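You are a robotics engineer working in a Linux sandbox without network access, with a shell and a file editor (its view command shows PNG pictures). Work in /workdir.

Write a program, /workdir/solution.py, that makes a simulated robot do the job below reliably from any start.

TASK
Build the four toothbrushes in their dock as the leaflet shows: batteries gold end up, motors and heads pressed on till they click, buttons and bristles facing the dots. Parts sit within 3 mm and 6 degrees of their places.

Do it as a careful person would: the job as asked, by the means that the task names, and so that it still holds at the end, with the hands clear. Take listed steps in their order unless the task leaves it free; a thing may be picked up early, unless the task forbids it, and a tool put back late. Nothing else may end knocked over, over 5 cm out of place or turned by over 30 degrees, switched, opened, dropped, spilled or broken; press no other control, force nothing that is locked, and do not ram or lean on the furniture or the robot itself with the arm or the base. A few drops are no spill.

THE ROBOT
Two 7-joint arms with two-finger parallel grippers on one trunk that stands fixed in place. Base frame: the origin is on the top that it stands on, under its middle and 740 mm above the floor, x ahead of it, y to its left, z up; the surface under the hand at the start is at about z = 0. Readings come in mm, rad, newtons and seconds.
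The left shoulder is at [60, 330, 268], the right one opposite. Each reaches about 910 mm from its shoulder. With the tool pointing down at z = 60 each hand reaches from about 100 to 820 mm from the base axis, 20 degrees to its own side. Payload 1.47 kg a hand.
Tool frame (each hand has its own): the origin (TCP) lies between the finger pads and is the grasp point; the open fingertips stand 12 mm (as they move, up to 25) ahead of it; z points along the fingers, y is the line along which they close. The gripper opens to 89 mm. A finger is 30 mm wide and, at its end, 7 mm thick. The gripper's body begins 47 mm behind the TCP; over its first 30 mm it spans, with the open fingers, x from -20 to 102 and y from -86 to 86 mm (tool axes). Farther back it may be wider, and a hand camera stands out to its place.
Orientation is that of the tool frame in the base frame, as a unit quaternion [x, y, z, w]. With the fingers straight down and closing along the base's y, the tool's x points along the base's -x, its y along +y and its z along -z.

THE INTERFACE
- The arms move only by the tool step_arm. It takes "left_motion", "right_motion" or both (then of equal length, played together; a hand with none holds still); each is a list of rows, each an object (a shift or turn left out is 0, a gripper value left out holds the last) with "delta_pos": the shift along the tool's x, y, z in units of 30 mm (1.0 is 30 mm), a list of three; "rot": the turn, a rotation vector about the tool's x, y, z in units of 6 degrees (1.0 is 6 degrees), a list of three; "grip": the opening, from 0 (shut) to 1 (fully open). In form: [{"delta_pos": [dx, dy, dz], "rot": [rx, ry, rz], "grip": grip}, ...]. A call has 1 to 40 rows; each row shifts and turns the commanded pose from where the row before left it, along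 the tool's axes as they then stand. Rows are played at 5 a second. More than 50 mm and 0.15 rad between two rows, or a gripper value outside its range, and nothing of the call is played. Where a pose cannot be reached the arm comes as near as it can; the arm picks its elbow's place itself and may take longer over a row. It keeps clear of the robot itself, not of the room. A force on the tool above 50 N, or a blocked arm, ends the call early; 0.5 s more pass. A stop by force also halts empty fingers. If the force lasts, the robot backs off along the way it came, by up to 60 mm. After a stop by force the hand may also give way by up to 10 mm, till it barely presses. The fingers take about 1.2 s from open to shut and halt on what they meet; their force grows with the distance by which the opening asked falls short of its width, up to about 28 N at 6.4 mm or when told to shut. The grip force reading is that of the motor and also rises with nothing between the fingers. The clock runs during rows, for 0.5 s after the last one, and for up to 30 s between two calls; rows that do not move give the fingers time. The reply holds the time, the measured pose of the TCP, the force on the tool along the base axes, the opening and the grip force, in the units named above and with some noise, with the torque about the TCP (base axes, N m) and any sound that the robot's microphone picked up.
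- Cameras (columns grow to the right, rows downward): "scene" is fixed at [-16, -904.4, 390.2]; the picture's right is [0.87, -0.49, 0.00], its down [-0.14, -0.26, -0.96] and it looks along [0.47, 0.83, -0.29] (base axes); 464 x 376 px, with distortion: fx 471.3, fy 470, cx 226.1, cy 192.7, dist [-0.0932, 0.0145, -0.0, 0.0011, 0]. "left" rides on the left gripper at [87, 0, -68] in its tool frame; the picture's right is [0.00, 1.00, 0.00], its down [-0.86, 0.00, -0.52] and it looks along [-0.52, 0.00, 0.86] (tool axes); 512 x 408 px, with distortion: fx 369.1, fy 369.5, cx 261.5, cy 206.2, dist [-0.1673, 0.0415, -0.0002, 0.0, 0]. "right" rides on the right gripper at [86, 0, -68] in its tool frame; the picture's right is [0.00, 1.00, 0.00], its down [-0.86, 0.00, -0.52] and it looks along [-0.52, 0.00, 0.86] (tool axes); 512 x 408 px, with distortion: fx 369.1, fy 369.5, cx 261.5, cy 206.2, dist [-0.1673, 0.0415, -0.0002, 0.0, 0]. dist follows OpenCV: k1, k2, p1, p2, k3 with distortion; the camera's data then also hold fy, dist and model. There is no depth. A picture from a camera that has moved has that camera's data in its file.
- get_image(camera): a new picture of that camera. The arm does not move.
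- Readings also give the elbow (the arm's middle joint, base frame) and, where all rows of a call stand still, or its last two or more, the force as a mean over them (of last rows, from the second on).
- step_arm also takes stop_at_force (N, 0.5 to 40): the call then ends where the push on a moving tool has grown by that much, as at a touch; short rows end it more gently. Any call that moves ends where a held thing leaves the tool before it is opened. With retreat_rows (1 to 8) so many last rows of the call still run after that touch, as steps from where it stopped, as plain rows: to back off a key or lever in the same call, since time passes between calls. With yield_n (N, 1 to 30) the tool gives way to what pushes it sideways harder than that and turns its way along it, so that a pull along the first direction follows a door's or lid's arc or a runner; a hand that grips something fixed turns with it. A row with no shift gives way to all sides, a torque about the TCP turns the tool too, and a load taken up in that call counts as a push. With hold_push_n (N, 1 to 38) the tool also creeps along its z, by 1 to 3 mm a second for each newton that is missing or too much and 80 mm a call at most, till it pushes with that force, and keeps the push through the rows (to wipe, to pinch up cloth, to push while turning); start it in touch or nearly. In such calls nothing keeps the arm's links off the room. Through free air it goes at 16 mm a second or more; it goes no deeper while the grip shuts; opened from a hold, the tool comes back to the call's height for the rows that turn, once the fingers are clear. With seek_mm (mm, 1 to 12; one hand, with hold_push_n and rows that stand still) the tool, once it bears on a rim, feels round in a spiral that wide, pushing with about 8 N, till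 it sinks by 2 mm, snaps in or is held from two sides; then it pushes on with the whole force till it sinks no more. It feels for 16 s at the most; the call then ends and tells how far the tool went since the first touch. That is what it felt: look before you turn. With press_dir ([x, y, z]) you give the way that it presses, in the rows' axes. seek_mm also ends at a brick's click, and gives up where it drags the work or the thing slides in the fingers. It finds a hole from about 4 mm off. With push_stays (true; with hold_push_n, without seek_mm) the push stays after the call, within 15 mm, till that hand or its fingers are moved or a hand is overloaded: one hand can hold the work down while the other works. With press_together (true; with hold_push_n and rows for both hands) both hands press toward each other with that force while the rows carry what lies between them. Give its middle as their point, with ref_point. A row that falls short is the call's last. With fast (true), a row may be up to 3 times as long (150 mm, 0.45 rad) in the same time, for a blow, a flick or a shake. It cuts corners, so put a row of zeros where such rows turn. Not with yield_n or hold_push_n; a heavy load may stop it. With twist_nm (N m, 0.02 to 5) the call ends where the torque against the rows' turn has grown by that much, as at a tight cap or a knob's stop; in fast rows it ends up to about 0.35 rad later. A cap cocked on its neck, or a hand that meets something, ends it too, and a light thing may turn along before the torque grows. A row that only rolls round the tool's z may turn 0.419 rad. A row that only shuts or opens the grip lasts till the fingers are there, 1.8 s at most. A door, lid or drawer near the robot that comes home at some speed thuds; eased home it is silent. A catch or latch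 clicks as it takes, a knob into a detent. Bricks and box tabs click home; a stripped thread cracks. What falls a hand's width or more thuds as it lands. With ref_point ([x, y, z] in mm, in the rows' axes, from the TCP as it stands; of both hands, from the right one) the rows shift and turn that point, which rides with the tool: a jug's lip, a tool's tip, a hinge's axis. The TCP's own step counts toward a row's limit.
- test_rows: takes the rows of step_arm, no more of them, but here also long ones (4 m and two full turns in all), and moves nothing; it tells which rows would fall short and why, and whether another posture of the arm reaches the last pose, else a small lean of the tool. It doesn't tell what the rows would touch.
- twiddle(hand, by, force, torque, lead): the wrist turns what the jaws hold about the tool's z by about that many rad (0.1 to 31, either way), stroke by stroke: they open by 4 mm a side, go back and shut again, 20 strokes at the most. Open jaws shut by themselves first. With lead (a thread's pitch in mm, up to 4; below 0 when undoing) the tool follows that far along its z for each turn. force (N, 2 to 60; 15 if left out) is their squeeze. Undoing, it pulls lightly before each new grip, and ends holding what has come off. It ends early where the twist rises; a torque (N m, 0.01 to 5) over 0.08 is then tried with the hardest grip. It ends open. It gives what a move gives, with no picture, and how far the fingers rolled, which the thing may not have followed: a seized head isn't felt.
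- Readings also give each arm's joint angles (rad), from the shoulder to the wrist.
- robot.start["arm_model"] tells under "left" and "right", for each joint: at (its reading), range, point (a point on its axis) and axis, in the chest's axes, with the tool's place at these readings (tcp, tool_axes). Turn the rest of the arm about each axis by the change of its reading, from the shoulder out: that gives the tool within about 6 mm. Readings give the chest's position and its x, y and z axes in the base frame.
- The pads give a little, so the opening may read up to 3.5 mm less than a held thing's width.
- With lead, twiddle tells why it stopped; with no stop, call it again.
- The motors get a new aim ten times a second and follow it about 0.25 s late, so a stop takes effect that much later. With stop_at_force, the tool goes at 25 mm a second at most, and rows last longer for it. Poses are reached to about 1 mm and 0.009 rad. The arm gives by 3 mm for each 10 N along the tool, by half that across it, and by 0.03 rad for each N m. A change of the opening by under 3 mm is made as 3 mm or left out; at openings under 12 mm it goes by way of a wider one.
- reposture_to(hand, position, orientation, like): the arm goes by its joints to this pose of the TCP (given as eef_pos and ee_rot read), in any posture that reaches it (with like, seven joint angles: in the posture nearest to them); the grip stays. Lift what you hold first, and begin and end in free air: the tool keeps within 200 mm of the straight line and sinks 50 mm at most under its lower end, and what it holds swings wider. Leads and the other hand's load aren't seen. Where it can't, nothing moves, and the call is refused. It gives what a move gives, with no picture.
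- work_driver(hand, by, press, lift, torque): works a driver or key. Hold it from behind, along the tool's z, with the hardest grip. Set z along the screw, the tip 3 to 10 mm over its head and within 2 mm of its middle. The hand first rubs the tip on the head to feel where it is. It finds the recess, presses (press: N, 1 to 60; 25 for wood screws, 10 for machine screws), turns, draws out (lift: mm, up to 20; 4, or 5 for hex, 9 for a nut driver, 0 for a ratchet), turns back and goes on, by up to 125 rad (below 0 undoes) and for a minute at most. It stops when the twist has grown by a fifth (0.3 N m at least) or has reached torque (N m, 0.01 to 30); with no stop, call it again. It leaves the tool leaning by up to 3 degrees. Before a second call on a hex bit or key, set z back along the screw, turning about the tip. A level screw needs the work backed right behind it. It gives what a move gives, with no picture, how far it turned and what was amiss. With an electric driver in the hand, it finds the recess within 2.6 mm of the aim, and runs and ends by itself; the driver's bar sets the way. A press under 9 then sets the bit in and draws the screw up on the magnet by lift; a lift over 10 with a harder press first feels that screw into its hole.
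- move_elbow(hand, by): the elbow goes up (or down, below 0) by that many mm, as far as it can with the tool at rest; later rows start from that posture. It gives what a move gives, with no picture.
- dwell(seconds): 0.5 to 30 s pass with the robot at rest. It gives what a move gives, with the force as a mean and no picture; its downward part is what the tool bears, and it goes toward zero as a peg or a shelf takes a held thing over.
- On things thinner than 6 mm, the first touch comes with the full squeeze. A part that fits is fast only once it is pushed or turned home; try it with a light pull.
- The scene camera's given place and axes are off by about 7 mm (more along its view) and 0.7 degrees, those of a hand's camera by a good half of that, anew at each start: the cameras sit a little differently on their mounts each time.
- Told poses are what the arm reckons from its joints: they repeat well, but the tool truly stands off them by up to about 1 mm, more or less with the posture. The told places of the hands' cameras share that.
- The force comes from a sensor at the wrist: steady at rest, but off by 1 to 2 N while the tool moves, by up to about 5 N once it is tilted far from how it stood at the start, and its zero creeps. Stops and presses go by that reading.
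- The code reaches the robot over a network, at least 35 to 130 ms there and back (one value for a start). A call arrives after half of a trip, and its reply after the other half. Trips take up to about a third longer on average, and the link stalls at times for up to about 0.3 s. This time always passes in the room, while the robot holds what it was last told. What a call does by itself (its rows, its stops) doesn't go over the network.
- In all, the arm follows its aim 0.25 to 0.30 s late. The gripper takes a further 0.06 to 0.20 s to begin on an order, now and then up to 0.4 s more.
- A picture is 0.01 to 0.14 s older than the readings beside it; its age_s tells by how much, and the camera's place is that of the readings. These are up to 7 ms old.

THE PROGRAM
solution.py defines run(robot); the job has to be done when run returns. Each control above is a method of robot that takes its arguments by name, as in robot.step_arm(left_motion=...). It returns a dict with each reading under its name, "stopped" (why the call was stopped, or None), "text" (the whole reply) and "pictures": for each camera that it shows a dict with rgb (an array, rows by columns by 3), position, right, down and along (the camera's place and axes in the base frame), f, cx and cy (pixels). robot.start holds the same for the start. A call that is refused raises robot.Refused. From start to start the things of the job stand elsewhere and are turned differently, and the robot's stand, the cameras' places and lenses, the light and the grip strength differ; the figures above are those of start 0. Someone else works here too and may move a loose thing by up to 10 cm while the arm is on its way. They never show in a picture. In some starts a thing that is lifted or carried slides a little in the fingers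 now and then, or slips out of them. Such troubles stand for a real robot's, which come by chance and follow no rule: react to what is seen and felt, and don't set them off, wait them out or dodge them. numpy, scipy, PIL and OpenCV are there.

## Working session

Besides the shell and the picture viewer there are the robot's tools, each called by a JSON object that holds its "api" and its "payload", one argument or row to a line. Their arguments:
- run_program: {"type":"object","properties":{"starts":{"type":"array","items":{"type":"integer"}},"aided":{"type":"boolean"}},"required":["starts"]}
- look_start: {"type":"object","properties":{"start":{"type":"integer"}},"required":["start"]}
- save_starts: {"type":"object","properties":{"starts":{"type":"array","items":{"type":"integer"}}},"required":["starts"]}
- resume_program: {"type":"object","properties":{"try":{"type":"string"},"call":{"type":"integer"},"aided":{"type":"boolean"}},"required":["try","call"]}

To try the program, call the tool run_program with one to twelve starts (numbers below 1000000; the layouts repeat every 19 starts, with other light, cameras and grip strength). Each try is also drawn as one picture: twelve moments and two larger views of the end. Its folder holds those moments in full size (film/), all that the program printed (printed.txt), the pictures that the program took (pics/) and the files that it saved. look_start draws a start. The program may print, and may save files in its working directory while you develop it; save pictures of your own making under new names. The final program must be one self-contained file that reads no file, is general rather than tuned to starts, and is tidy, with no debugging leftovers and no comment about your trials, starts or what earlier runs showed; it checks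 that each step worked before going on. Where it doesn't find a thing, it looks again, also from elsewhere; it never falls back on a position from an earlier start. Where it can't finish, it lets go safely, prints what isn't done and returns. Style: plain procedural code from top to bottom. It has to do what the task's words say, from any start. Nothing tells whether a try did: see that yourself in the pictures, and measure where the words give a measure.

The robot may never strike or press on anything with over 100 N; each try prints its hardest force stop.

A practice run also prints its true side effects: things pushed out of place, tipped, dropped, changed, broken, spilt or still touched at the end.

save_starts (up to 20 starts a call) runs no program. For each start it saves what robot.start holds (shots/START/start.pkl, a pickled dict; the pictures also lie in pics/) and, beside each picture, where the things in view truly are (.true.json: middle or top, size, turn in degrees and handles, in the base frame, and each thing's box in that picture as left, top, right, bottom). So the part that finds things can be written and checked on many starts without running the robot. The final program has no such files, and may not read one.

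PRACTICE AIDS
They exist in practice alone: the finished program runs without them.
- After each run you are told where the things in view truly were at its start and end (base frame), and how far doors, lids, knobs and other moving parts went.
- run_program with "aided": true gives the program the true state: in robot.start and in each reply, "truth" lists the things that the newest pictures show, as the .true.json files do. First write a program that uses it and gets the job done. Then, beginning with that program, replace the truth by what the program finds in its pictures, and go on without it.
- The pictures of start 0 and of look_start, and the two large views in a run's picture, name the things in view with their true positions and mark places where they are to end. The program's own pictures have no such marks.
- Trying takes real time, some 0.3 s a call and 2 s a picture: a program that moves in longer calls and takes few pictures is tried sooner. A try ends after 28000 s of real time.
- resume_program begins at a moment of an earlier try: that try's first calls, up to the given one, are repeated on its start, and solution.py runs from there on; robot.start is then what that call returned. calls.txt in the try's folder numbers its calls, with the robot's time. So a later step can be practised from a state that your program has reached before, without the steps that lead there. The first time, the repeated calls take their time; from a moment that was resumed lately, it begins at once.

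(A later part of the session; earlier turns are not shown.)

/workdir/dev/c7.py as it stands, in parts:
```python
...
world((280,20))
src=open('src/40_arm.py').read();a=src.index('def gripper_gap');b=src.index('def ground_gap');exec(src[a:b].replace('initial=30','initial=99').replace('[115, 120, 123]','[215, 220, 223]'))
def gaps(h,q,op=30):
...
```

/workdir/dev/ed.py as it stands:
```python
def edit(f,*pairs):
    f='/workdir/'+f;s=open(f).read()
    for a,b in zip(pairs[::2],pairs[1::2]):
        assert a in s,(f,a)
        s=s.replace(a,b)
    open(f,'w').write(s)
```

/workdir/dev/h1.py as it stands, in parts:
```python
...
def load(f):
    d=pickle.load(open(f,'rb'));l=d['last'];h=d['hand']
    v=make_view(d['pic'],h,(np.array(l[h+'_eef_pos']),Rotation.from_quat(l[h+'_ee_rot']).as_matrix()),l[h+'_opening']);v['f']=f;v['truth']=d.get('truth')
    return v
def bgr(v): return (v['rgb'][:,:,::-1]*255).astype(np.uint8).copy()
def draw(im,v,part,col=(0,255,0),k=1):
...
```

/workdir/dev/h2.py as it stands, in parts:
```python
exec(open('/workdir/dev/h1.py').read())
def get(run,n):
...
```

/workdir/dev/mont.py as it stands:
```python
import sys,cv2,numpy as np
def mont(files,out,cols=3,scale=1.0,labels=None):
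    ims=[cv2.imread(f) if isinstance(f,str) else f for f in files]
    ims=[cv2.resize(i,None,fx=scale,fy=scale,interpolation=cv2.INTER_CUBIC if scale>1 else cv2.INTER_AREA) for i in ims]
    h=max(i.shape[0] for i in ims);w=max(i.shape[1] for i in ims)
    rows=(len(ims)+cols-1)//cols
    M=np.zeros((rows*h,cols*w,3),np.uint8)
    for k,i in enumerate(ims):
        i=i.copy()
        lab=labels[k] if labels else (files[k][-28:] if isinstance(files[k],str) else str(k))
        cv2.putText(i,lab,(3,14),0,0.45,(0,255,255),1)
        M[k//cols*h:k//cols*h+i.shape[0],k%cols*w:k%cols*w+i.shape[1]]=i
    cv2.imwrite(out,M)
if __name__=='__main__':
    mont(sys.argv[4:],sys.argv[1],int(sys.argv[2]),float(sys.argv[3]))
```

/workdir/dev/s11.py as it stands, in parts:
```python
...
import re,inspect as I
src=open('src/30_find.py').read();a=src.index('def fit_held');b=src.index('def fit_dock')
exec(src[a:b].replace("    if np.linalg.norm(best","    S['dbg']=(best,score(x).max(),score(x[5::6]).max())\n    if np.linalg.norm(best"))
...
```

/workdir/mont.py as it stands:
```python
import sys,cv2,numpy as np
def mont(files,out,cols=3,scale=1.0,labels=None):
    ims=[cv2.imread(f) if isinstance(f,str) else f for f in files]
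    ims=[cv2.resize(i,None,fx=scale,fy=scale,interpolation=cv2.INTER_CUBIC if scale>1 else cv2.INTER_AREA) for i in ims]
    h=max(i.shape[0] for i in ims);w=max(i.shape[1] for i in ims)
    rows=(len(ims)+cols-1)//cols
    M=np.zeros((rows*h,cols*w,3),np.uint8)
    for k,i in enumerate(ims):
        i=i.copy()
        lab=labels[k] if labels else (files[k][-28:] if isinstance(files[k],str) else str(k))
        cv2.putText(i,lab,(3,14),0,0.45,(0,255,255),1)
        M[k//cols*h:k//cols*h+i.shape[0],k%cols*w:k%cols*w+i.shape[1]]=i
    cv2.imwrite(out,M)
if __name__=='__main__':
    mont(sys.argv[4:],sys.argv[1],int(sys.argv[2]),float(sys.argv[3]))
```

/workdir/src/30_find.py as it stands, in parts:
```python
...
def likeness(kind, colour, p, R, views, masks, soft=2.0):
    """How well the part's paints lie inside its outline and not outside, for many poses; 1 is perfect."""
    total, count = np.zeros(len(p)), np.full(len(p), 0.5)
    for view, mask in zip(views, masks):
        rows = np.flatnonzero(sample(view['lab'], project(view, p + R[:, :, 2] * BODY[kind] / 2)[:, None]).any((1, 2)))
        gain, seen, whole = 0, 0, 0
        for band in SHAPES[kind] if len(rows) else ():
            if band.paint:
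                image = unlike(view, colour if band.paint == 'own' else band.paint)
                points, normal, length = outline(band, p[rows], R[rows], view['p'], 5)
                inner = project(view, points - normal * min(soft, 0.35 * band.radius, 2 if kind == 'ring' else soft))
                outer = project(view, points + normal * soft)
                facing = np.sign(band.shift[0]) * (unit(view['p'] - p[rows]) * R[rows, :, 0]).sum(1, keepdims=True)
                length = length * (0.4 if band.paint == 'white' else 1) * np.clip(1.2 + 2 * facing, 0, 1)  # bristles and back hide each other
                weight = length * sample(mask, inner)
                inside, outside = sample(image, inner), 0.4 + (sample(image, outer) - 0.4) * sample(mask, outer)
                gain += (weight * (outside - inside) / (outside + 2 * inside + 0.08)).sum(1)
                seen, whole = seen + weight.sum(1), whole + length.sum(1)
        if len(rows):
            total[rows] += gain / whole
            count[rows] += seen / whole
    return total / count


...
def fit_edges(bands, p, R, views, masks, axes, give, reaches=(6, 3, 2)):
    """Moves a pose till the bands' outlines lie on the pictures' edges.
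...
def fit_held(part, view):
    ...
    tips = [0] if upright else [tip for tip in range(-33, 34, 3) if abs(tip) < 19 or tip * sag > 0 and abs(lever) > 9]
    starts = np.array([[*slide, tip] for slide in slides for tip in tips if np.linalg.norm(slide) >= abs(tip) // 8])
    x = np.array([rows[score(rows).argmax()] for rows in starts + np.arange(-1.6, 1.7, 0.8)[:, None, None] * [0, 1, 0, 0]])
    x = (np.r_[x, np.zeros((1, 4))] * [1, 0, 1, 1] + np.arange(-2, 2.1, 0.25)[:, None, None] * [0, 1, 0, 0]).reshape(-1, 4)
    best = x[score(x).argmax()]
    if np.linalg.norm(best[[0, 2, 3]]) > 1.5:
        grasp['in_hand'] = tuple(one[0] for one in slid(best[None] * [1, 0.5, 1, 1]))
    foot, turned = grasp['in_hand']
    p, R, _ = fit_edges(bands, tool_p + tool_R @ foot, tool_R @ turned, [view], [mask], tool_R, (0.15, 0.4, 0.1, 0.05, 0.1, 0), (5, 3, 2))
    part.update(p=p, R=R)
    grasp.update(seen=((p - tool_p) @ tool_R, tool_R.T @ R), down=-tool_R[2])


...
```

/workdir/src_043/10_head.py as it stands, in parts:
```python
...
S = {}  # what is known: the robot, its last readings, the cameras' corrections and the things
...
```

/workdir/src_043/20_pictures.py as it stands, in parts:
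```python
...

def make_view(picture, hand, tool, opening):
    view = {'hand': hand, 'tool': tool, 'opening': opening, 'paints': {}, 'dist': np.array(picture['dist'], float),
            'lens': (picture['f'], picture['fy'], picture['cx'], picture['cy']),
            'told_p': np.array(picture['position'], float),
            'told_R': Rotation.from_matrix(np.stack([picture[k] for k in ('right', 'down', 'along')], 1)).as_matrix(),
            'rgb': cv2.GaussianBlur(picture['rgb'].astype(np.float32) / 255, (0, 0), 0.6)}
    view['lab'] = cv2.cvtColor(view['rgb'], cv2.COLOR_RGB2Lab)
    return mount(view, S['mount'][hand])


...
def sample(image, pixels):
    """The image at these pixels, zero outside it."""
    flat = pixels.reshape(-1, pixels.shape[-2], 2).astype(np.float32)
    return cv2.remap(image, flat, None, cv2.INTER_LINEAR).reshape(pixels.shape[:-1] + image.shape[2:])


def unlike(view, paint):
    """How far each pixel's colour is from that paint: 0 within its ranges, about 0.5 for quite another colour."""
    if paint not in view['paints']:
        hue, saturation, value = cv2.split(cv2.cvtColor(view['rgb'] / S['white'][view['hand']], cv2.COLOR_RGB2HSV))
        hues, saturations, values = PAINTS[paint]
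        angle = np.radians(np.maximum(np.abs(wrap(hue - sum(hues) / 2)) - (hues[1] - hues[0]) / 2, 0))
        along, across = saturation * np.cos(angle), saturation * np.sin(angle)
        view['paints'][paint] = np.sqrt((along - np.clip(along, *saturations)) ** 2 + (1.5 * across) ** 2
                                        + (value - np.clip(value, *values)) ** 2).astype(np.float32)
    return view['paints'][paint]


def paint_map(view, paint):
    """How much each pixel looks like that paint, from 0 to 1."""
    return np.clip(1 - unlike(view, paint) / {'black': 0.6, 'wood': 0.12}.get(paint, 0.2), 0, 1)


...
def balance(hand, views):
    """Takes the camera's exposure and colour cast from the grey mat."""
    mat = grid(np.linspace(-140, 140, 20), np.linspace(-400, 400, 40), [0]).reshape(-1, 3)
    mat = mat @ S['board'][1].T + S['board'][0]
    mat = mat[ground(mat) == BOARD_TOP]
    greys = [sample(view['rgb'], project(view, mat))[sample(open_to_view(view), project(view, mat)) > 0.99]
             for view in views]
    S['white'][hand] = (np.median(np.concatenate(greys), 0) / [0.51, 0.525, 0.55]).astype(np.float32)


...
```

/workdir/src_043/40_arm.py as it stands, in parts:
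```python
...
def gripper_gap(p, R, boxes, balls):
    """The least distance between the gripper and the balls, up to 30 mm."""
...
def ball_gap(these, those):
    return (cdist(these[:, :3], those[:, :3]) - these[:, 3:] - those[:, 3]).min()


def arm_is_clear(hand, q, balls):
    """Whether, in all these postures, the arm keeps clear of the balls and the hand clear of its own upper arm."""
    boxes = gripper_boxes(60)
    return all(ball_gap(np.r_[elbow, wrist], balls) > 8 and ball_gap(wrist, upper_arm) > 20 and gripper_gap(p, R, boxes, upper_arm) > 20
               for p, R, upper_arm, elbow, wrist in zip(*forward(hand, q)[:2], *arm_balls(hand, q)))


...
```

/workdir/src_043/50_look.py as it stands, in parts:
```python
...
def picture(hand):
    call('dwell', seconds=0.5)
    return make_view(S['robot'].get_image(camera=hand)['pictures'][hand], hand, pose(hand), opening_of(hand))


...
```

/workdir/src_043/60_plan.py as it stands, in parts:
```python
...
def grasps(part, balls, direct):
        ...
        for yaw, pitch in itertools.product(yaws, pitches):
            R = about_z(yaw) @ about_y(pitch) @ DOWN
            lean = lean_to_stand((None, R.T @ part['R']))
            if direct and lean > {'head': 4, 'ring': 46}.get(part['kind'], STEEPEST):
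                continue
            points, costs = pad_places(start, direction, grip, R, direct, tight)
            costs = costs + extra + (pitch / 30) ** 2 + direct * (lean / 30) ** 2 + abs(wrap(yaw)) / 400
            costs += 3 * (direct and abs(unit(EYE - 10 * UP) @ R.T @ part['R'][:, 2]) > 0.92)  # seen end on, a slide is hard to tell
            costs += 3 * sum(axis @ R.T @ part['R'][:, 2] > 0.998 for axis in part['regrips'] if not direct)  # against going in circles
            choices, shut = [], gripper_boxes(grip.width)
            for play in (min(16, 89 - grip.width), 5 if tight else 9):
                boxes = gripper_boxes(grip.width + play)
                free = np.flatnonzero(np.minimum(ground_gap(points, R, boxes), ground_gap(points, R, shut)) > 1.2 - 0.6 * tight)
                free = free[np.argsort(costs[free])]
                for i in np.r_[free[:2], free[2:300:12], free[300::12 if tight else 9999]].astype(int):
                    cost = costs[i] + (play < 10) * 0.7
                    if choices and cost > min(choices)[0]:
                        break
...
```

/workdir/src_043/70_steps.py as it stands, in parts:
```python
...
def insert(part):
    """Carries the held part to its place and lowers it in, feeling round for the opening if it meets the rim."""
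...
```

```bash
cd /workdir; export OMP_NUM_THREADS=1 OPENBLAS_NUM_THREADS=1; grep -n "'rgb'\]\|unlike(" src/*.py | cut -c1-170; python3 - <<'E'
exec(open('dev/ed.py').read())
edit('src/20_pictures.py',
"""            'rgb': cv2.GaussianBlur(picture['rgb'].astype(np.float32) / 255, (0, 0), 0.6)}
    view['lab'] = cv2.cvtColor(view['rgb'], cv2.COLOR_RGB2Lab)
""","""            'rgb': picture['rgb']}
    view['lab'] = cv2.cvtColor(colours(view), cv2.COLOR_RGB2Lab)
""",
"def make_view(picture,",'''def colours(view):
    return cv2.GaussianBlur(view['rgb'].astype(np.float32) / 255, (0, 0), 0.6)


def make_view(picture,''',
"0 within its ranges, about 0.5 for quite another colour.","0 within its ranges, about 100 for quite another colour.",
"cv2.cvtColor(view['rgb'] / S['white']","cv2.cvtColor(colours(view) / S['white']",
"""        view['paints'][paint] = np.sqrt((along - np.clip(along, *saturations)) ** 2 + (1.5 * across) ** 2
                                        + (value - np.clip(value, *values)) ** 2).astype(np.float32)
""","""        square = (along - np.clip(along, *saturations)) ** 2 + (1.5 * across) ** 2 + (value - np.clip(value, *values)) ** 2
        view['paints'][paint] = cv2.convertScaleAbs(200 * np.sqrt(square))
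""",
"np.clip(1 - unlike(view, paint) / {'black': 0.6, 'wood': 0.12}.get(paint, 0.2), 0, 1)","np.clip(1 - unlike(view, paint).astype(np.float32) / {'black': 120, 'wood': 24}.get(paint, 40), 0, 1)",
"greys = [sample(view['rgb'],","greys = [sample(colours(view),")
edit('src/30_find.py',
"""                length = length * (0.4 if band.paint == 'white' else 1) * np.clip(1.2 + 2 * facing, 0, 1)  # bristles and back hide each other
""","""                length = length * np.clip(1.2 + 2 * facing, 0, 1)  # a head's bristles and back hide each other
                length = length * (0.4 if band.paint == 'white' else 1)
""",
"""inside, outside = sample(image, inner), 0.4 + (sample(image, outer) - 0.4) * sample(mask, outer)""",
"""inside, outside = sample(image, inner) / 200, 0.4 + (sample(image, outer) / 200 - 0.4) * sample(mask, outer)""",
"""    p, R, _ = fit_edges(bands, tool_p + tool_R @ foot, tool_R @ turned, [view], [mask], tool_R, (0.15, 0.4, 0.1, 0.05, 0.1, 0), (5, 3, 2))
""","""    p, R, _ = fit_edges(bands, tool_p + tool_R @ foot, tool_R @ turned, [view], [mask],
                        tool_R, (0.15, 0.4, 0.1, 0.05, 0.1, 0), (5, 3, 2))
""")
edit('src/40_arm.py',"""ball_gap(wrist, upper_arm) > 20 and gripper_gap(p, R, boxes, upper_arm) > 20
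""","""ball_gap(wrist, upper_arm) > 20
               and gripper_gap(p, R, boxes, upper_arm) > 20
""")
edit('src/60_plan.py',"""            costs += 3 * sum(axis @ R.T @ part['R'][:, 2] > 0.998 for axis in part['regrips'] if not direct)  # against going in circles
""","""            used_before = sum(axis @ R.T @ part['R'][:, 2] > 0.998 for axis in part['regrips'])
            costs += 0 if direct else 3 * used_before
""")
edit('dev/h1.py',"(v['rgb'][:,:,::-1]*255).astype(np.uint8).copy()","v['rgb'][:,:,::-1].copy()")
E
cp v/o1.txt v/o1_old.txt; cp v/o2.txt v/o2_old.txt; python3 dev/mem.py; bash dev/f1.sh | cut -c1-170
```

```text
src/20_pictures.py:13:            'rgb': cv2.GaussianBlur(picture['rgb'].astype(np.float32) / 255, (0, 0), 0.6)}
src/20_pictures.py:14:    view['lab'] = cv2.cvtColor(view['rgb'], cv2.COLOR_RGB2Lab)
src/20_pictures.py:52:def unlike(view, paint):
src/20_pictures.py:55:        hue, saturation, value = cv2.split(cv2.cvtColor(view['rgb'] / S['white'][view['hand']], cv2.COLOR_RGB2HSV))
src/20_pictures.py:66:    return np.clip(1 - unlike(view, paint) / {'black': 0.6, 'wood': 0.12}.get(paint, 0.2), 0, 1)
src/20_pictures.py:85:    image = np.ones(view['rgb'].shape[:2], np.float32)
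src/20_pictures.py:198:    greys = [sample(view['rgb'], project(view, mat))[sample(open_to_view(view), project(view, mat)) > 0.99]
src/30_find.py:49:                image = unlike(view, colour if band.paint == 'own' else band.paint)
base 89
19 1 | 57 45 72 57 40 42 43 37 60 51 59 59 56 61 48 66 35 30 31 32 39s []
peak 258
19 1 | 57 45 72 57 40 42 43 37 60 51 59 59 56 61 48 66 35 30 31 32 41s []
20 1 | 59 52 53 54 20 40 32 35 60 59 67 54 43 56 56 56 37 31 34 33 43s ['pink handle e4 tilt 46/45 sc 0.52']
21 1 | 53 63 71 58 31 41 41 35 58 48 62 49 62 58 54 53 36 29 30 33 34s []
22 1 | 54 58 52 56 33 43 27 39 60 52 49 64 69 70 64 60 36 32 35 34 43s []
23 1 | 62 54 68 49 33 38 28 33 58 45 56 56 42 60 44 58 35 27 31 27 30s ['pink motor e5 tilt 90/85 sc 0.46']
24 1 | 64 56 61 50 45 32 27 35 62 57 61 61 41 67 52 61 35 31 33 31 40s ['purple ring e1 tilt 90/43 sc 0.52']
25 1 | 55 57 50 48 38 39 45 31 64 36 31 53 54 71 55 37 36 26 31 33 34s ['orange motor e16 tilt 67/90 sc 0.32', 'purple ring e5 tilt 90/0 sc 0.56']
26 1 | 49 55 63 53 41 25 43 29 65 54 58 60 51 55 60 57 34 32 34 30 37s ['green ring e6 tilt 44/0 sc 0.56']
27 1 | 53 54 51 57 42 28 42 29 64 55 52 62 64 61 53 41 39 33 34 33 36s ['purple ring e1 tilt 90/50 sc 0.53']
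28 1 | 57 55 59 61 36 37 37 30 62 57 57 58 71 55 50 47 39 33 33 32 32s ['red ring e3 tilt 22/0 sc 0.48']
29 1 | 51 50 64 47 35 41 40 33 63 56 61 62 63 51 54 42 37 30 33 30 43s []
30 1 | 61 54 63 60 43 46 29 32 58 55 67 58 70 50 46 49 40 34 33 31 43s []
31 1 | 60 62 58 54 41 44 33 45 65 54 66 55 50 61 61 70 39 34 36 36 34s []
32 1 | 52 62 57 54 32 33 32 42 64 57 56 56 58 65 43 64 38 32 34 31 35s []
33 1 | 59 52 47 58 41 32 42 28 56 54 64 51 67 64 54 50 35 32 33 29 37s ['orange handle e4 tilt 5/0 sc 0.47', 'purple ring e2 tilt 90/50 sc 0.54']
34 1 | 49 54 55 56 34 44 46 38 52 52 52 62 44 51 44 65 36 31 32 31 35s ['green ring e6 tilt 90/0 sc 0.52']
35 1 | 59 51 41 60 34 22 32 44 48 56 66 52 43 62 56 71 38 32 33 32 31s ['orange handle e4 tilt 5/0 sc 0.42', 'yellow ring e2 tilt 69/90 sc 0.43']
36 1 | 61 50 54 43 30 29 38 40 58 46 67 39 61 55 47 54 35 30 30 31 34s []
37 1 | 60 57 66 57 35 42 36 31 49 51 64 53 61 50 62 52 34 30 33 33 30s []
```

```bash
cd /workdir; cat src/*.py > solution.py; python3 -m py_compile solution.py && echo built; rm -rf src_043; cp -r src src_044; cp solution.py final_044.py; uptime
```

```text
built
 21:36:25 up 14:03,  0 users,  load average: 0.32, 4.03, 7.17
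```

{"api": "run_program", "payload": {
  "starts": [219,220,221,222,223,224]
}}

```text
start 219: the program ran to its end; ended at 2058 s after 1452 calls; force stops 0; side effects: none; picture: runs/044_start219/film.png
truly, at the start (base frame, mm): blue brush handle middle [458.0, 249.0, 51.0], turned 89.0 degrees; toothbrush battery middle [254.0, 94.0, 37.0], turned 150.0 degrees; yellow name ring middle [227.0, -412.0, 17.0], turned 170.0 degrees; pink brush handle middle [501.0, 86.0, 35.0], turned 40.0 degrees; toothbrush battery middle [266.0, 132.0, 37.0], turned -139.0 degrees; green name ring middle [131.0, -394.0, 5.0], turned 50.0 degrees; orange brush handle middle [289.0, 191.0, 51.0], turned 135.0 degrees; teal brush handle middle [330.0, 327.0, 51.0], turned -169.0 degrees; red name ring middle [221.0, -527.0, 5.0], turned 112.0 degrees; blue brush motor middle [466.0, -182.0, 25.0], turned -53.0 degrees; blue brush head middle [310.0, -394.0, 50.0], turned -90.0 degrees; pink brush motor middle [367.0, -422.0, 25.0], turned -90.0 degrees; pink brush head middle [310.0, -270.0, 50.0], turned -90.0 degrees; orange brush motor middle [407.0, -226.0, 25.0], turned 140.0 degrees; orange brush head middle [310.0, -456.0, 50.0], turned -90.0 degrees; teal brush motor middle [423.0, -373.0, 25.0], turned 30.0 degrees
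truly, at the end (base frame, mm): blue brush handle middle [280.0, 10.0, 59.0], turned 90.0 degrees; toothbrush battery middle [280.0, -110.0, 87.0], turned 97.0 degrees; yellow name ring middle [280.0, 11.0, 149.0], turned 81.0 degrees; pink brush handle middle [281.0, -49.0, 59.0], turned 31.0 degrees; green name ring middle [280.0, -49.0, 149.0], turned -91.0 degrees; orange brush handle middle [281.0, -109.0, 59.0], turned 135.0 degrees; toothbrush battery middle [280.0, 11.0, 87.0], turned -35.0 degrees; purple name ring middle [281.0, -109.0, 149.0], turned -88.0 degrees; teal brush handle middle [280.0, -169.0, 59.0], turned -171.0 degrees; toothbrush battery middle [280.0, -50.0, 87.0], turned -60.0 degrees; red name ring middle [281.0, -169.0, 149.0], turned 22.0 degrees; blue brush motor middle [280.0, 10.0, 135.0], turned -89.0 degrees; blue brush head middle [278.0, 10.0, 192.0], turned -90.0 degrees; pink brush motor middle [281.0, -49.0, 135.0], turned -90.0 degrees; pink brush head middle [278.0, -49.0, 192.0], turned -91.0 degrees; orange brush motor middle [281.0, -109.0, 135.0], turned -89.0 degrees
All four toothbrushes are built.

start 220: the program ran to its end; ended at 1987 s after 1430 calls; force stops 0; side effects: none; picture: runs/044_start220/film.png
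truly, at the start (base frame, mm): blue brush handle middle [297.0, 124.0, 51.0], turned 64.0 degrees; toothbrush battery middle [205.0, 177.0, 37.0], turned -164.0 degrees; yellow name ring middle [276.0, -298.0, 17.0], turned -92.0 degrees; pink brush handle middle [446.0, 133.0, 51.0], turned -40.0 degrees; toothbrush battery middle [258.0, 256.0, 37.0], turned -67.0 degrees; green name ring middle [190.0, -313.0, 17.0], turned 173.0 degrees; orange brush handle middle [449.0, 249.0, 51.0], turned -87.0 degrees; toothbrush battery middle [162.0, 151.0, 37.0], turned 2.0 degrees; purple name ring middle [201.0, -152.0, 17.0], turned 174.0 degrees; teal brush handle middle [299.0, 212.0, 51.0], turned 180.0 degrees; toothbrush battery middle [267.0, 346.0, 37.0], turned -90.0 degrees; red name ring middle [77.0, -106.0, 5.0], turned -143.0 degrees; blue brush motor middle [423.0, -257.0, 25.0], turned 109.0 degrees; blue brush head middle [310.0, -344.0, 50.0], turned -90.0 degrees; pink brush motor middle [359.0, -335.0, 25.0], turned 22.0 degrees; pink brush head middle [310.0, -220.0, 50.0], turned -90.0 degrees
truly, at the end (base frame, mm): blue brush handle middle [280.0, 60.0, 59.0], turned 67.0 degrees; toothbrush battery middle [280.0, 0.0, 87.0], turned -171.0 degrees; yellow name ring middle [280.0, 61.0, 149.0], turned 136.0 degrees; pink brush handle middle [280.0, 0.0, 59.0], turned -40.0 degrees; toothbrush battery middle [281.0, 60.0, 87.0], turned -67.0 degrees; green name ring middle [280.0, 0.0, 149.0], turned -67.0 degrees; orange brush handle middle [280.0, -59.0, 59.0], turned -87.0 degrees; purple name ring middle [280.0, -59.0, 149.0], turned 177.0 degrees; teal brush handle middle [280.0, -120.0, 59.0], turned 179.0 degrees; toothbrush battery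 middle [280.0, -59.0, 87.0], turned -88.0 degrees; red name ring middle [281.0, -119.0, 149.0], turned 109.0 degrees; blue brush motor middle [280.0, 60.0, 135.0], turned -89.0 degrees; blue brush head middle [278.0, 60.0, 192.0], turned -91.0 degrees; pink brush motor middle [280.0, 0.0, 135.0], turned -89.0 degrees; pink brush head middle [277.0, 0.0, 192.0], turned -91.0 degrees; orange brush motor middle [280.0, -59.0, 135.0], turned -90.0 degrees
All four toothbrushes are built.

start 221: the program ran to its end; ended at 1953 s after 1460 calls; force stops 0; side effects: none; picture: runs/044_start221/film.png
truly, at the start (base frame, mm): blue brush handle middle [475.0, 300.0, 51.0], turned -169.0 degrees; toothbrush battery middle [289.0, 278.0, 37.0], turned 102.0 degrees; yellow name ring middle [208.0, -211.0, 17.0], turned -38.0 degrees; pink brush handle middle [362.0, 242.0, 51.0], turned -94.0 degrees; toothbrush battery middle [210.0, 281.0, 37.0], turned -134.0 degrees; green name ring middle [143.0, -236.0, 5.0], turned -52.0 degrees; orange brush handle middle [469.0, 350.0, 51.0], turned 36.0 degrees; toothbrush battery middle [313.0, 407.0, 37.0], turned -113.0 degrees; purple name ring middle [306.0, -159.0, 17.0], turned 125.0 degrees; teal brush handle middle [325.0, 485.0, 51.0], turned 71.0 degrees; toothbrush battery middle [236.0, 248.0, 37.0], turned -31.0 degrees; red name ring middle [229.0, -126.0, 17.0], turned 50.0 degrees; blue brush motor middle [484.0, -162.0, 25.0], turned -12.0 degrees; blue brush head middle [360.0, -244.0, 50.0], turned -90.0 degrees; pink brush motor middle [402.0, -267.0, 25.0], turned 110.0 degrees; pink brush head middle [360.0, -120.0, 50.0], turned -90.0 degrees
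truly, at the end (base frame, mm): blue brush handle middle [330.0, 161.0, 59.0], turned -124.0 degrees; yellow name ring middle [330.0, 161.0, 149.0], turned -87.0 degrees; pink brush handle middle [330.0, 101.0, 59.0], turned -95.0 degrees; green name ring middle [331.0, 100.0, 149.0], turned 45.0 degrees; orange brush handle middle [330.0, 40.0, 59.0], turned 34.0 degrees; purple name ring middle [331.0, 40.0, 149.0], turned 147.0 degrees; teal brush handle middle [330.0, -19.0, 59.0], turned 71.0 degrees; red name ring middle [330.0, -19.0, 149.0], turned 133.0 degrees; blue brush motor middle [330.0, 161.0, 135.0], turned -90.0 degrees; blue brush head middle [328.0, 161.0, 192.0], turned -90.0 degrees; pink brush motor middle [330.0, 101.0, 135.0], turned -89.0 degrees; pink brush head middle [328.0, 101.0, 192.0], turned -91.0 degrees; orange brush motor middle [330.0, 40.0, 135.0], turned -91.0 degrees; orange brush head middle [328.0, 40.0, 192.0], turned -91.0 degrees; teal brush motor middle [330.0, -19.0, 135.0], turned -89.0 degrees; teal brush head middle [328.0, -20.0, 192.0], turned -90.0 degrees
Setback: the red ring is not where it was
Setback: the orange head cannot be brought to its place
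All four toothbrushes are built.

start 222: the program ran to its end; ended at 2515 s after 1824 calls; force stops 0; side effects: none; picture: runs/044_start222/film.png
truly, at the start (base frame, mm): blue brush handle middle [413.0, 262.0, 51.0], turned -162.0 degrees; toothbrush battery middle [230.0, -235.0, 37.0], turned -175.0 degrees; yellow name ring middle [213.0, -443.0, 17.0], turned -10.0 degrees; pink brush handle middle [428.0, -140.0, 51.0], turned -12.0 degrees; toothbrush battery middle [317.0, 122.0, 37.0], turned -90.0 degrees; green name ring middle [318.0, -501.0, 17.0], turned 27.0 degrees; orange brush handle middle [492.0, 191.0, 51.0], turned -10.0 degrees; toothbrush battery middle [271.0, 63.0, 37.0], turned -107.0 degrees; purple name ring middle [196.0, -316.0, 5.0], turned -12.0 degrees; teal brush handle middle [365.0, 212.0, 51.0], turned 54.0 degrees; toothbrush battery middle [317.0, 246.0, 37.0], turned -90.0 degrees; red name ring middle [252.0, -342.0, 17.0], turned -2.0 degrees; blue brush motor middle [500.0, -261.0, 25.0], turned -154.0 degrees; blue brush head middle [360.0, -444.0, 50.0], turned -90.0 degrees; pink brush motor middle [425.0, -396.0, 25.0], turned -153.0 degrees; pink brush head middle [360.0, -320.0, 50.0], turned -90.0 degrees
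truly, at the end (base frame, mm): blue brush handle middle [330.0, -39.0, 59.0], turned -162.0 degrees; yellow name ring middle [330.0, -39.0, 149.0], turned -87.0 degrees; pink brush handle middle [330.0, -99.0, 59.0], turned -12.0 degrees; green name ring middle [330.0, -100.0, 149.0], turned 19.0 degrees; orange brush handle middle [331.0, -159.0, 59.0], turned -8.0 degrees; purple name ring middle [331.0, -159.0, 149.0], turned 157.0 degrees; teal brush handle middle [330.0, -220.0, 59.0], turned 55.0 degrees; red name ring middle [330.0, -220.0, 149.0], turned -10.0 degrees; blue brush motor middle [330.0, -39.0, 135.0], turned -90.0 degrees; blue brush head middle [328.0, -39.0, 192.0], turned -89.0 degrees; pink brush motor middle [330.0, -99.0, 135.0], turned -89.0 degrees; pink brush head middle [328.0, -99.0, 192.0], turned -90.0 degrees; orange brush motor middle [331.0, -159.0, 135.0], turned -89.0 degrees; orange brush head middle [328.0, -159.0, 192.0], turned -90.0 degrees; teal brush motor middle [330.0, -220.0, 135.0], turned -90.0 degrees; teal brush head middle [328.0, -220.0, 192.0], turned -89.0 degrees
Setback: the purple ring would not go in
Setback: the purple ring is not where it was
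Setback: the red ring slipped out of the fingers
All four toothbrushes are built.

start 223: the program ran to its end; ended at 2016 s after 1466 calls; force stops 0; side effects: none; picture: runs/044_start223/film.png
truly, at the start (base frame, mm): blue brush handle middle [447.0, 335.0, 51.0], turned 23.0 degrees; toothbrush battery middle [234.0, 149.0, 37.0], turned 178.0 degrees; yellow name ring middle [284.0, -361.0, 17.0], turned 83.0 degrees; pink brush handle middle [488.0, 117.0, 51.0], turned -13.0 degrees; toothbrush battery middle [317.0, 222.0, 37.0], turned -90.0 degrees; green name ring middle [324.0, -404.0, 17.0], turned 2.0 degrees; orange brush handle middle [498.0, 352.0, 51.0], turned 167.0 degrees; toothbrush battery middle [317.0, 284.0, 37.0], turned -90.0 degrees; purple name ring middle [200.0, -194.0, 10.0], turned -179.0 degrees; teal brush handle middle [386.0, 275.0, 51.0], turned -144.0 degrees; toothbrush battery middle [279.0, 143.0, 37.0], turned 39.0 degrees; red name ring middle [194.0, -123.0, 10.0], turned -106.0 degrees; blue brush motor middle [490.0, -303.0, 24.0], turned -139.0 degrees; blue brush head middle [360.0, -344.0, 50.0], turned -90.0 degrees; pink brush motor middle [418.0, -398.0, 24.0], turned 101.0 degrees; pink brush head middle [360.0, -220.0, 50.0], turned -90.0 degrees
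truly, at the end (base frame, mm): blue brush handle middle [330.0, 60.0, 59.0], turned 25.0 degrees; toothbrush battery middle [330.0, 0.0, 87.0], turned 172.0 degrees; yellow name ring middle [329.0, 60.0, 149.0], turned 131.0 degrees; pink brush handle middle [330.0, 0.0, 59.0], turned -16.0 degrees; green name ring middle [329.0, 0.0, 149.0], turned 24.0 degrees; orange brush handle middle [330.0, -59.0, 59.0], turned 167.0 degrees; toothbrush battery middle [330.0, -59.0, 87.0], turned -91.0 degrees; purple name ring middle [330.0, -60.0, 149.0], turned 165.0 degrees; teal brush handle middle [330.0, -119.0, 59.0], turned -148.0 degrees; toothbrush battery middle [329.0, 60.0, 87.0], turned 34.0 degrees; red name ring middle [331.0, -119.0, 149.0], turned -106.0 degrees; blue brush motor middle [330.0, 60.0, 135.0], turned -89.0 degrees; blue brush head middle [327.0, 60.0, 192.0], turned -90.0 degrees; pink brush motor middle [330.0, 0.0, 135.0], turned -90.0 degrees; pink brush head middle [327.0, 0.0, 192.0], turned -90.0 degrees; orange brush motor middle [330.0, -59.0, 135.0], turned -89.0 degrees
Setback: the green ring is not where it was
All four toothbrushes are built.

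start 224: the program ran to its end; ended at 2195 s after 1641 calls; force stops 0; side effects: none; picture: runs/044_start224/film.png
truly, at the start (base frame, mm): blue brush handle middle [455.0, 315.0, 51.0], turned -139.0 degrees; toothbrush battery middle [261.0, 177.0, 37.0], turned 157.0 degrees; yellow name ring middle [194.0, -337.0, 5.0], turned -176.0 degrees; pink brush handle middle [494.0, -24.0, 51.0], turned -18.0 degrees; toothbrush battery middle [291.0, 143.0, 37.0], turned 141.0 degrees; green name ring middle [102.0, -421.0, 5.0], turned -5.0 degrees; orange brush handle middle [426.0, 215.0, 51.0], turned -129.0 degrees; toothbrush battery middle [175.0, 175.0, 7.0], turned -91.0 degrees; purple name ring middle [157.0, -145.0, 5.0], turned -153.0 degrees; teal brush handle middle [362.0, 265.0, 51.0], turned 87.0 degrees; toothbrush battery middle [311.0, 386.0, 37.0], turned -132.0 degrees; red name ring middle [233.0, -160.0, 17.0], turned 169.0 degrees; blue brush motor middle [573.0, -232.0, 12.0], turned -155.0 degrees; blue brush head middle [360.0, -344.0, 50.0], turned -90.0 degrees; pink brush motor middle [459.0, -428.0, 25.0], turned 93.0 degrees; pink brush head middle [360.0, -220.0, 50.0], turned -90.0 degrees
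truly, at the end (base frame, mm): blue brush handle middle [330.0, 60.0, 59.0], turned -140.0 degrees; yellow name ring middle [330.0, 60.0, 149.0], turned 91.0 degrees; pink brush handle middle [330.0, 0.0, 59.0], turned -16.0 degrees; green name ring middle [330.0, 0.0, 149.0], turned -72.0 degrees; orange brush handle middle [330.0, -60.0, 59.0], turned -130.0 degrees; purple name ring middle [329.0, -60.0, 149.0], turned -152.0 degrees; teal brush handle middle [330.0, -120.0, 59.0], turned 86.0 degrees; red name ring middle [330.0, -120.0, 149.0], turned 172.0 degrees; blue brush motor middle [330.0, 60.0, 135.0], turned -89.0 degrees; blue brush head middle [328.0, 60.0, 192.0], turned -90.0 degrees; pink brush motor middle [330.0, 0.0, 135.0], turned -90.0 degrees; pink brush head middle [328.0, 0.0, 192.0], turned -90.0 degrees; orange brush motor middle [330.0, -60.0, 135.0], turned -90.0 degrees; orange brush head middle [328.0, -60.0, 192.0], turned -90.0 degrees; teal brush motor middle [330.0, -120.0, 135.0], turned -90.0 degrees; teal brush head middle [328.0, -120.0, 192.0], turned -89.0 degrees
Setback: the fingers missed the yellow ring
All four toothbrushes are built.
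```

View /workdir/runs/044_start219/film.png

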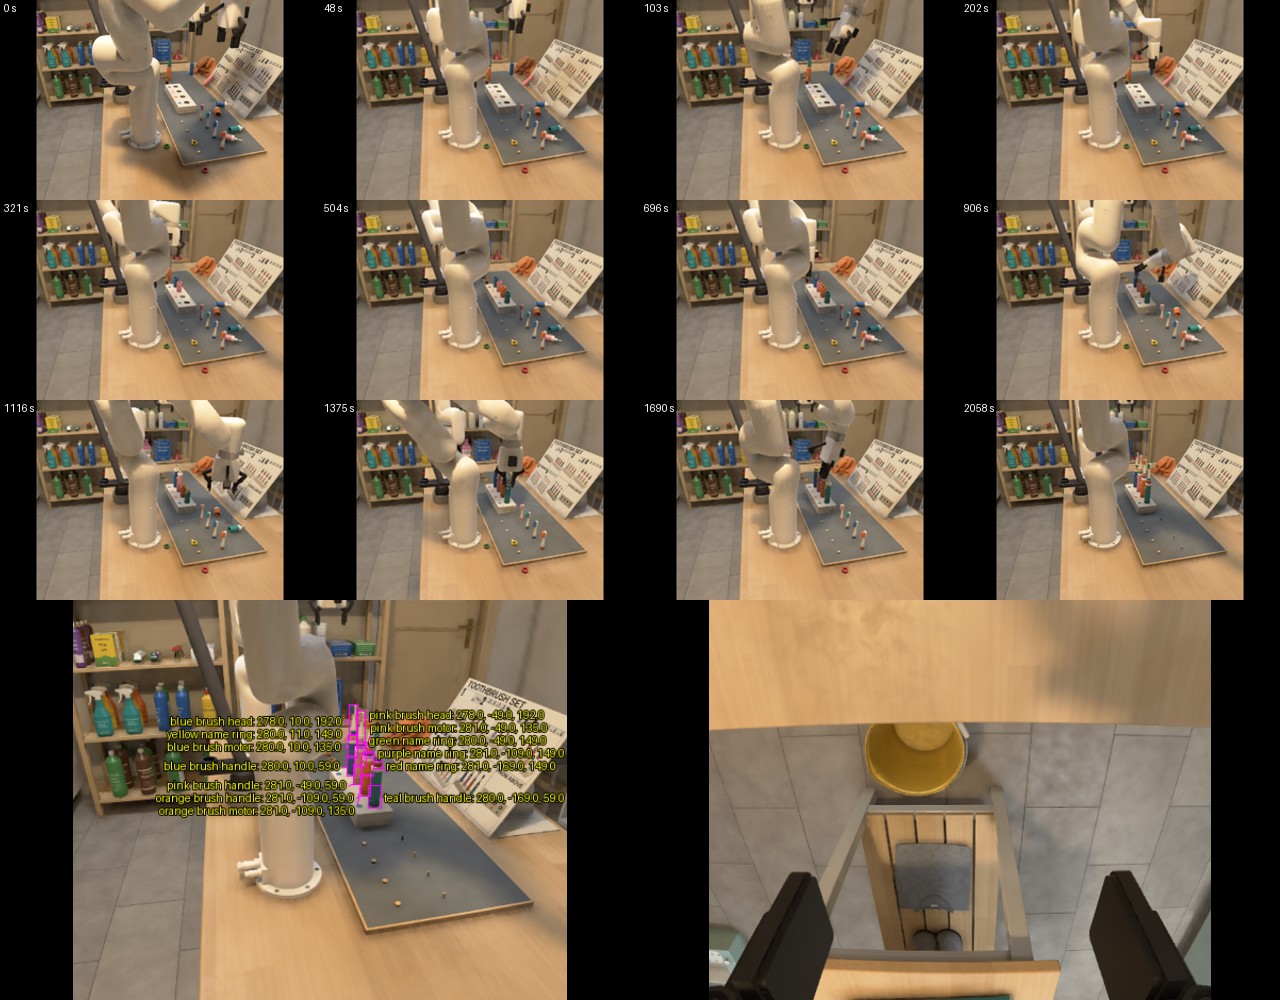

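```bash
cd /workdir; cat runs/044_start219/pics/999_right.json | head -c 600; echo; cat > dev/vf.py <<'E'
import sys,glob,json,cv2,numpy as np,os
sys.path.insert(0,'/workdir/dev')
from mont import mont
ims=[];L=[]
for r in sys.argv[1:]:
    r=glob.glob(f'/workdir/runs/*_start{r}')[-1]
    F=sorted(glob.glob(r+'/pics/*.json'),key=lambda f:int(os.path.basename(f).split('_')[0]));J=[json.load(open(f)) for f in F]
    def last(z,k=-1):
        c=[f for f,j in zip(F,J) if abs(j['position'][2]-z)<3 and 0.4<j['along'][0]<0.9 and abs(j['along'][2]+0.85)<0.14 and j['position'][0]<230]
        return c[k] if c else F[-1]
    for f in (last(239.4),last(306.4,-3),last(306.4)):
        im=cv2.imread(f[:-5]+'.png');im=cv2.rotate((255*(im/255.)**0.8).astype(np.uint8),cv2.ROTATE_180);ims.append(im);L.append(r[-3:]+' '+os.path.basename(f)[:-5])
mont(ims,'/workdir/v/a.png',6,0.62,L)
E
python3 dev/vf.py 219 220 221 222 223 224
```

```text
{"position": [194.3, -168.5, 219.1], "right": [-0.0048, 1.0, -0.0015], "down": [0.855, 0.005, 0.5187], "along": [0.5187, 0.0012, -0.855], "f": 369.1, "cx": 261.5, "cy": 206.2, "fy": 369.5, "dist": [-0.1673, 0.0415, -0.0002, 0.0, 0], "model": "radial", "age_s": 0.02}Traceback (most recent call last):
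  File "/workdir/dev/vf.py", line 11, in <module>
    for f in (last(239.4),last(306.4,-3),last(306.4)):
                          ~~~~^^^^^^^^^^
  File "/workdir/dev/vf.py", line 10, in last
    return c[k] if c else F[-1]
           ~^^^
IndexError: list index out of range
```

View /workdir/v/a.png

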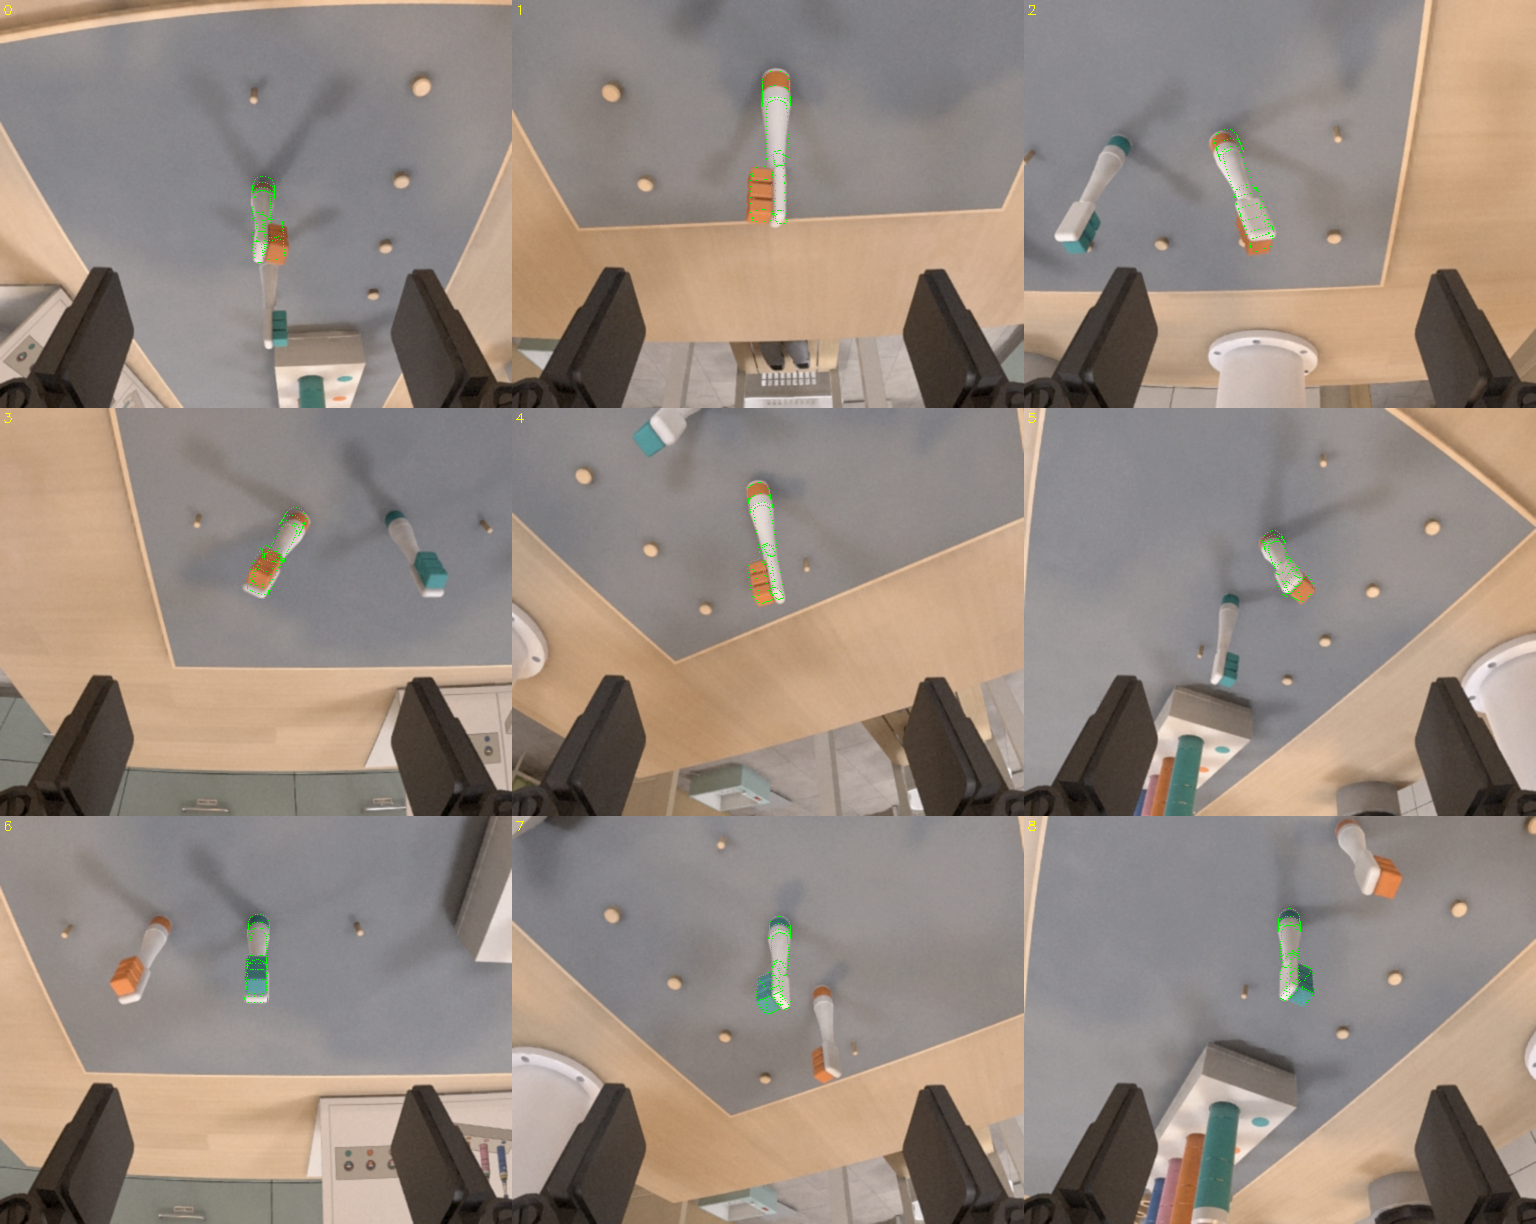

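```bash
cd /workdir; cat > dev/vf.py <<'E'
import sys,glob,json,cv2,numpy as np,os
sys.path.insert(0,'/workdir/dev')
from mont import mont
ims=[];L=[]
for r in sys.argv[1:]:
    r=glob.glob(f'/workdir/runs/*_start{r}')[-1]
    F=sorted(glob.glob(r+'/pics/*.json'),key=lambda f:int(os.path.basename(f).split('_')[0]));J=[json.load(open(f)) for f in F]
    def views(z,lo,hi):return [f for f,j in zip(F,J) if abs(j['position'][2]-z)<3 and lo<-j['along'][2]<hi and j['position'][0]<240 and 'scene' not in f]
    bat=views(239.4,0.5,0.65);fr=views(306.4,0.5,0.65)
    for f in (bat[-1],fr[-2],fr[-1]):
        im=cv2.imread(f[:-5]+'.png');im=cv2.rotate((255*(im/255.)**0.8).astype(np.uint8),cv2.ROTATE_180);ims.append(im);L.append(r[-3:]+' '+os.path.basename(f)[:-5])
mont(ims,'/workdir/v/a.png',6,0.62,L)
E
python3 - <<'E'
import glob,json,os
F=sorted(glob.glob('/workdir/runs/044_start219/pics/*.json'),key=lambda f:int(os.path.basename(f).split('_')[0]))
for f in F[-5:]:j=json.load(open(f));print(f[-16:],j['position'],j['along'])
E
python3 dev/vf.py 219 220 221 222 223 224
```

```text
/1489_right.json [195.1, -169.3, 333.7] [0.5157, -0.0015, -0.8568]
/1496_right.json [194.1, -169.0, 310.1] [0.5159, -0.0016, -0.8567]
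/1510_right.json [140.0, -168.8, 312.0] [0.8208, -0.0017, -0.5712]
/1513_right.json [139.9, -169.5, 305.8] [0.8209, -0.002, -0.571]
/1516_right.json [237.1, -169.5, 343.5] [0.4229, -0.0, -0.9061]
```

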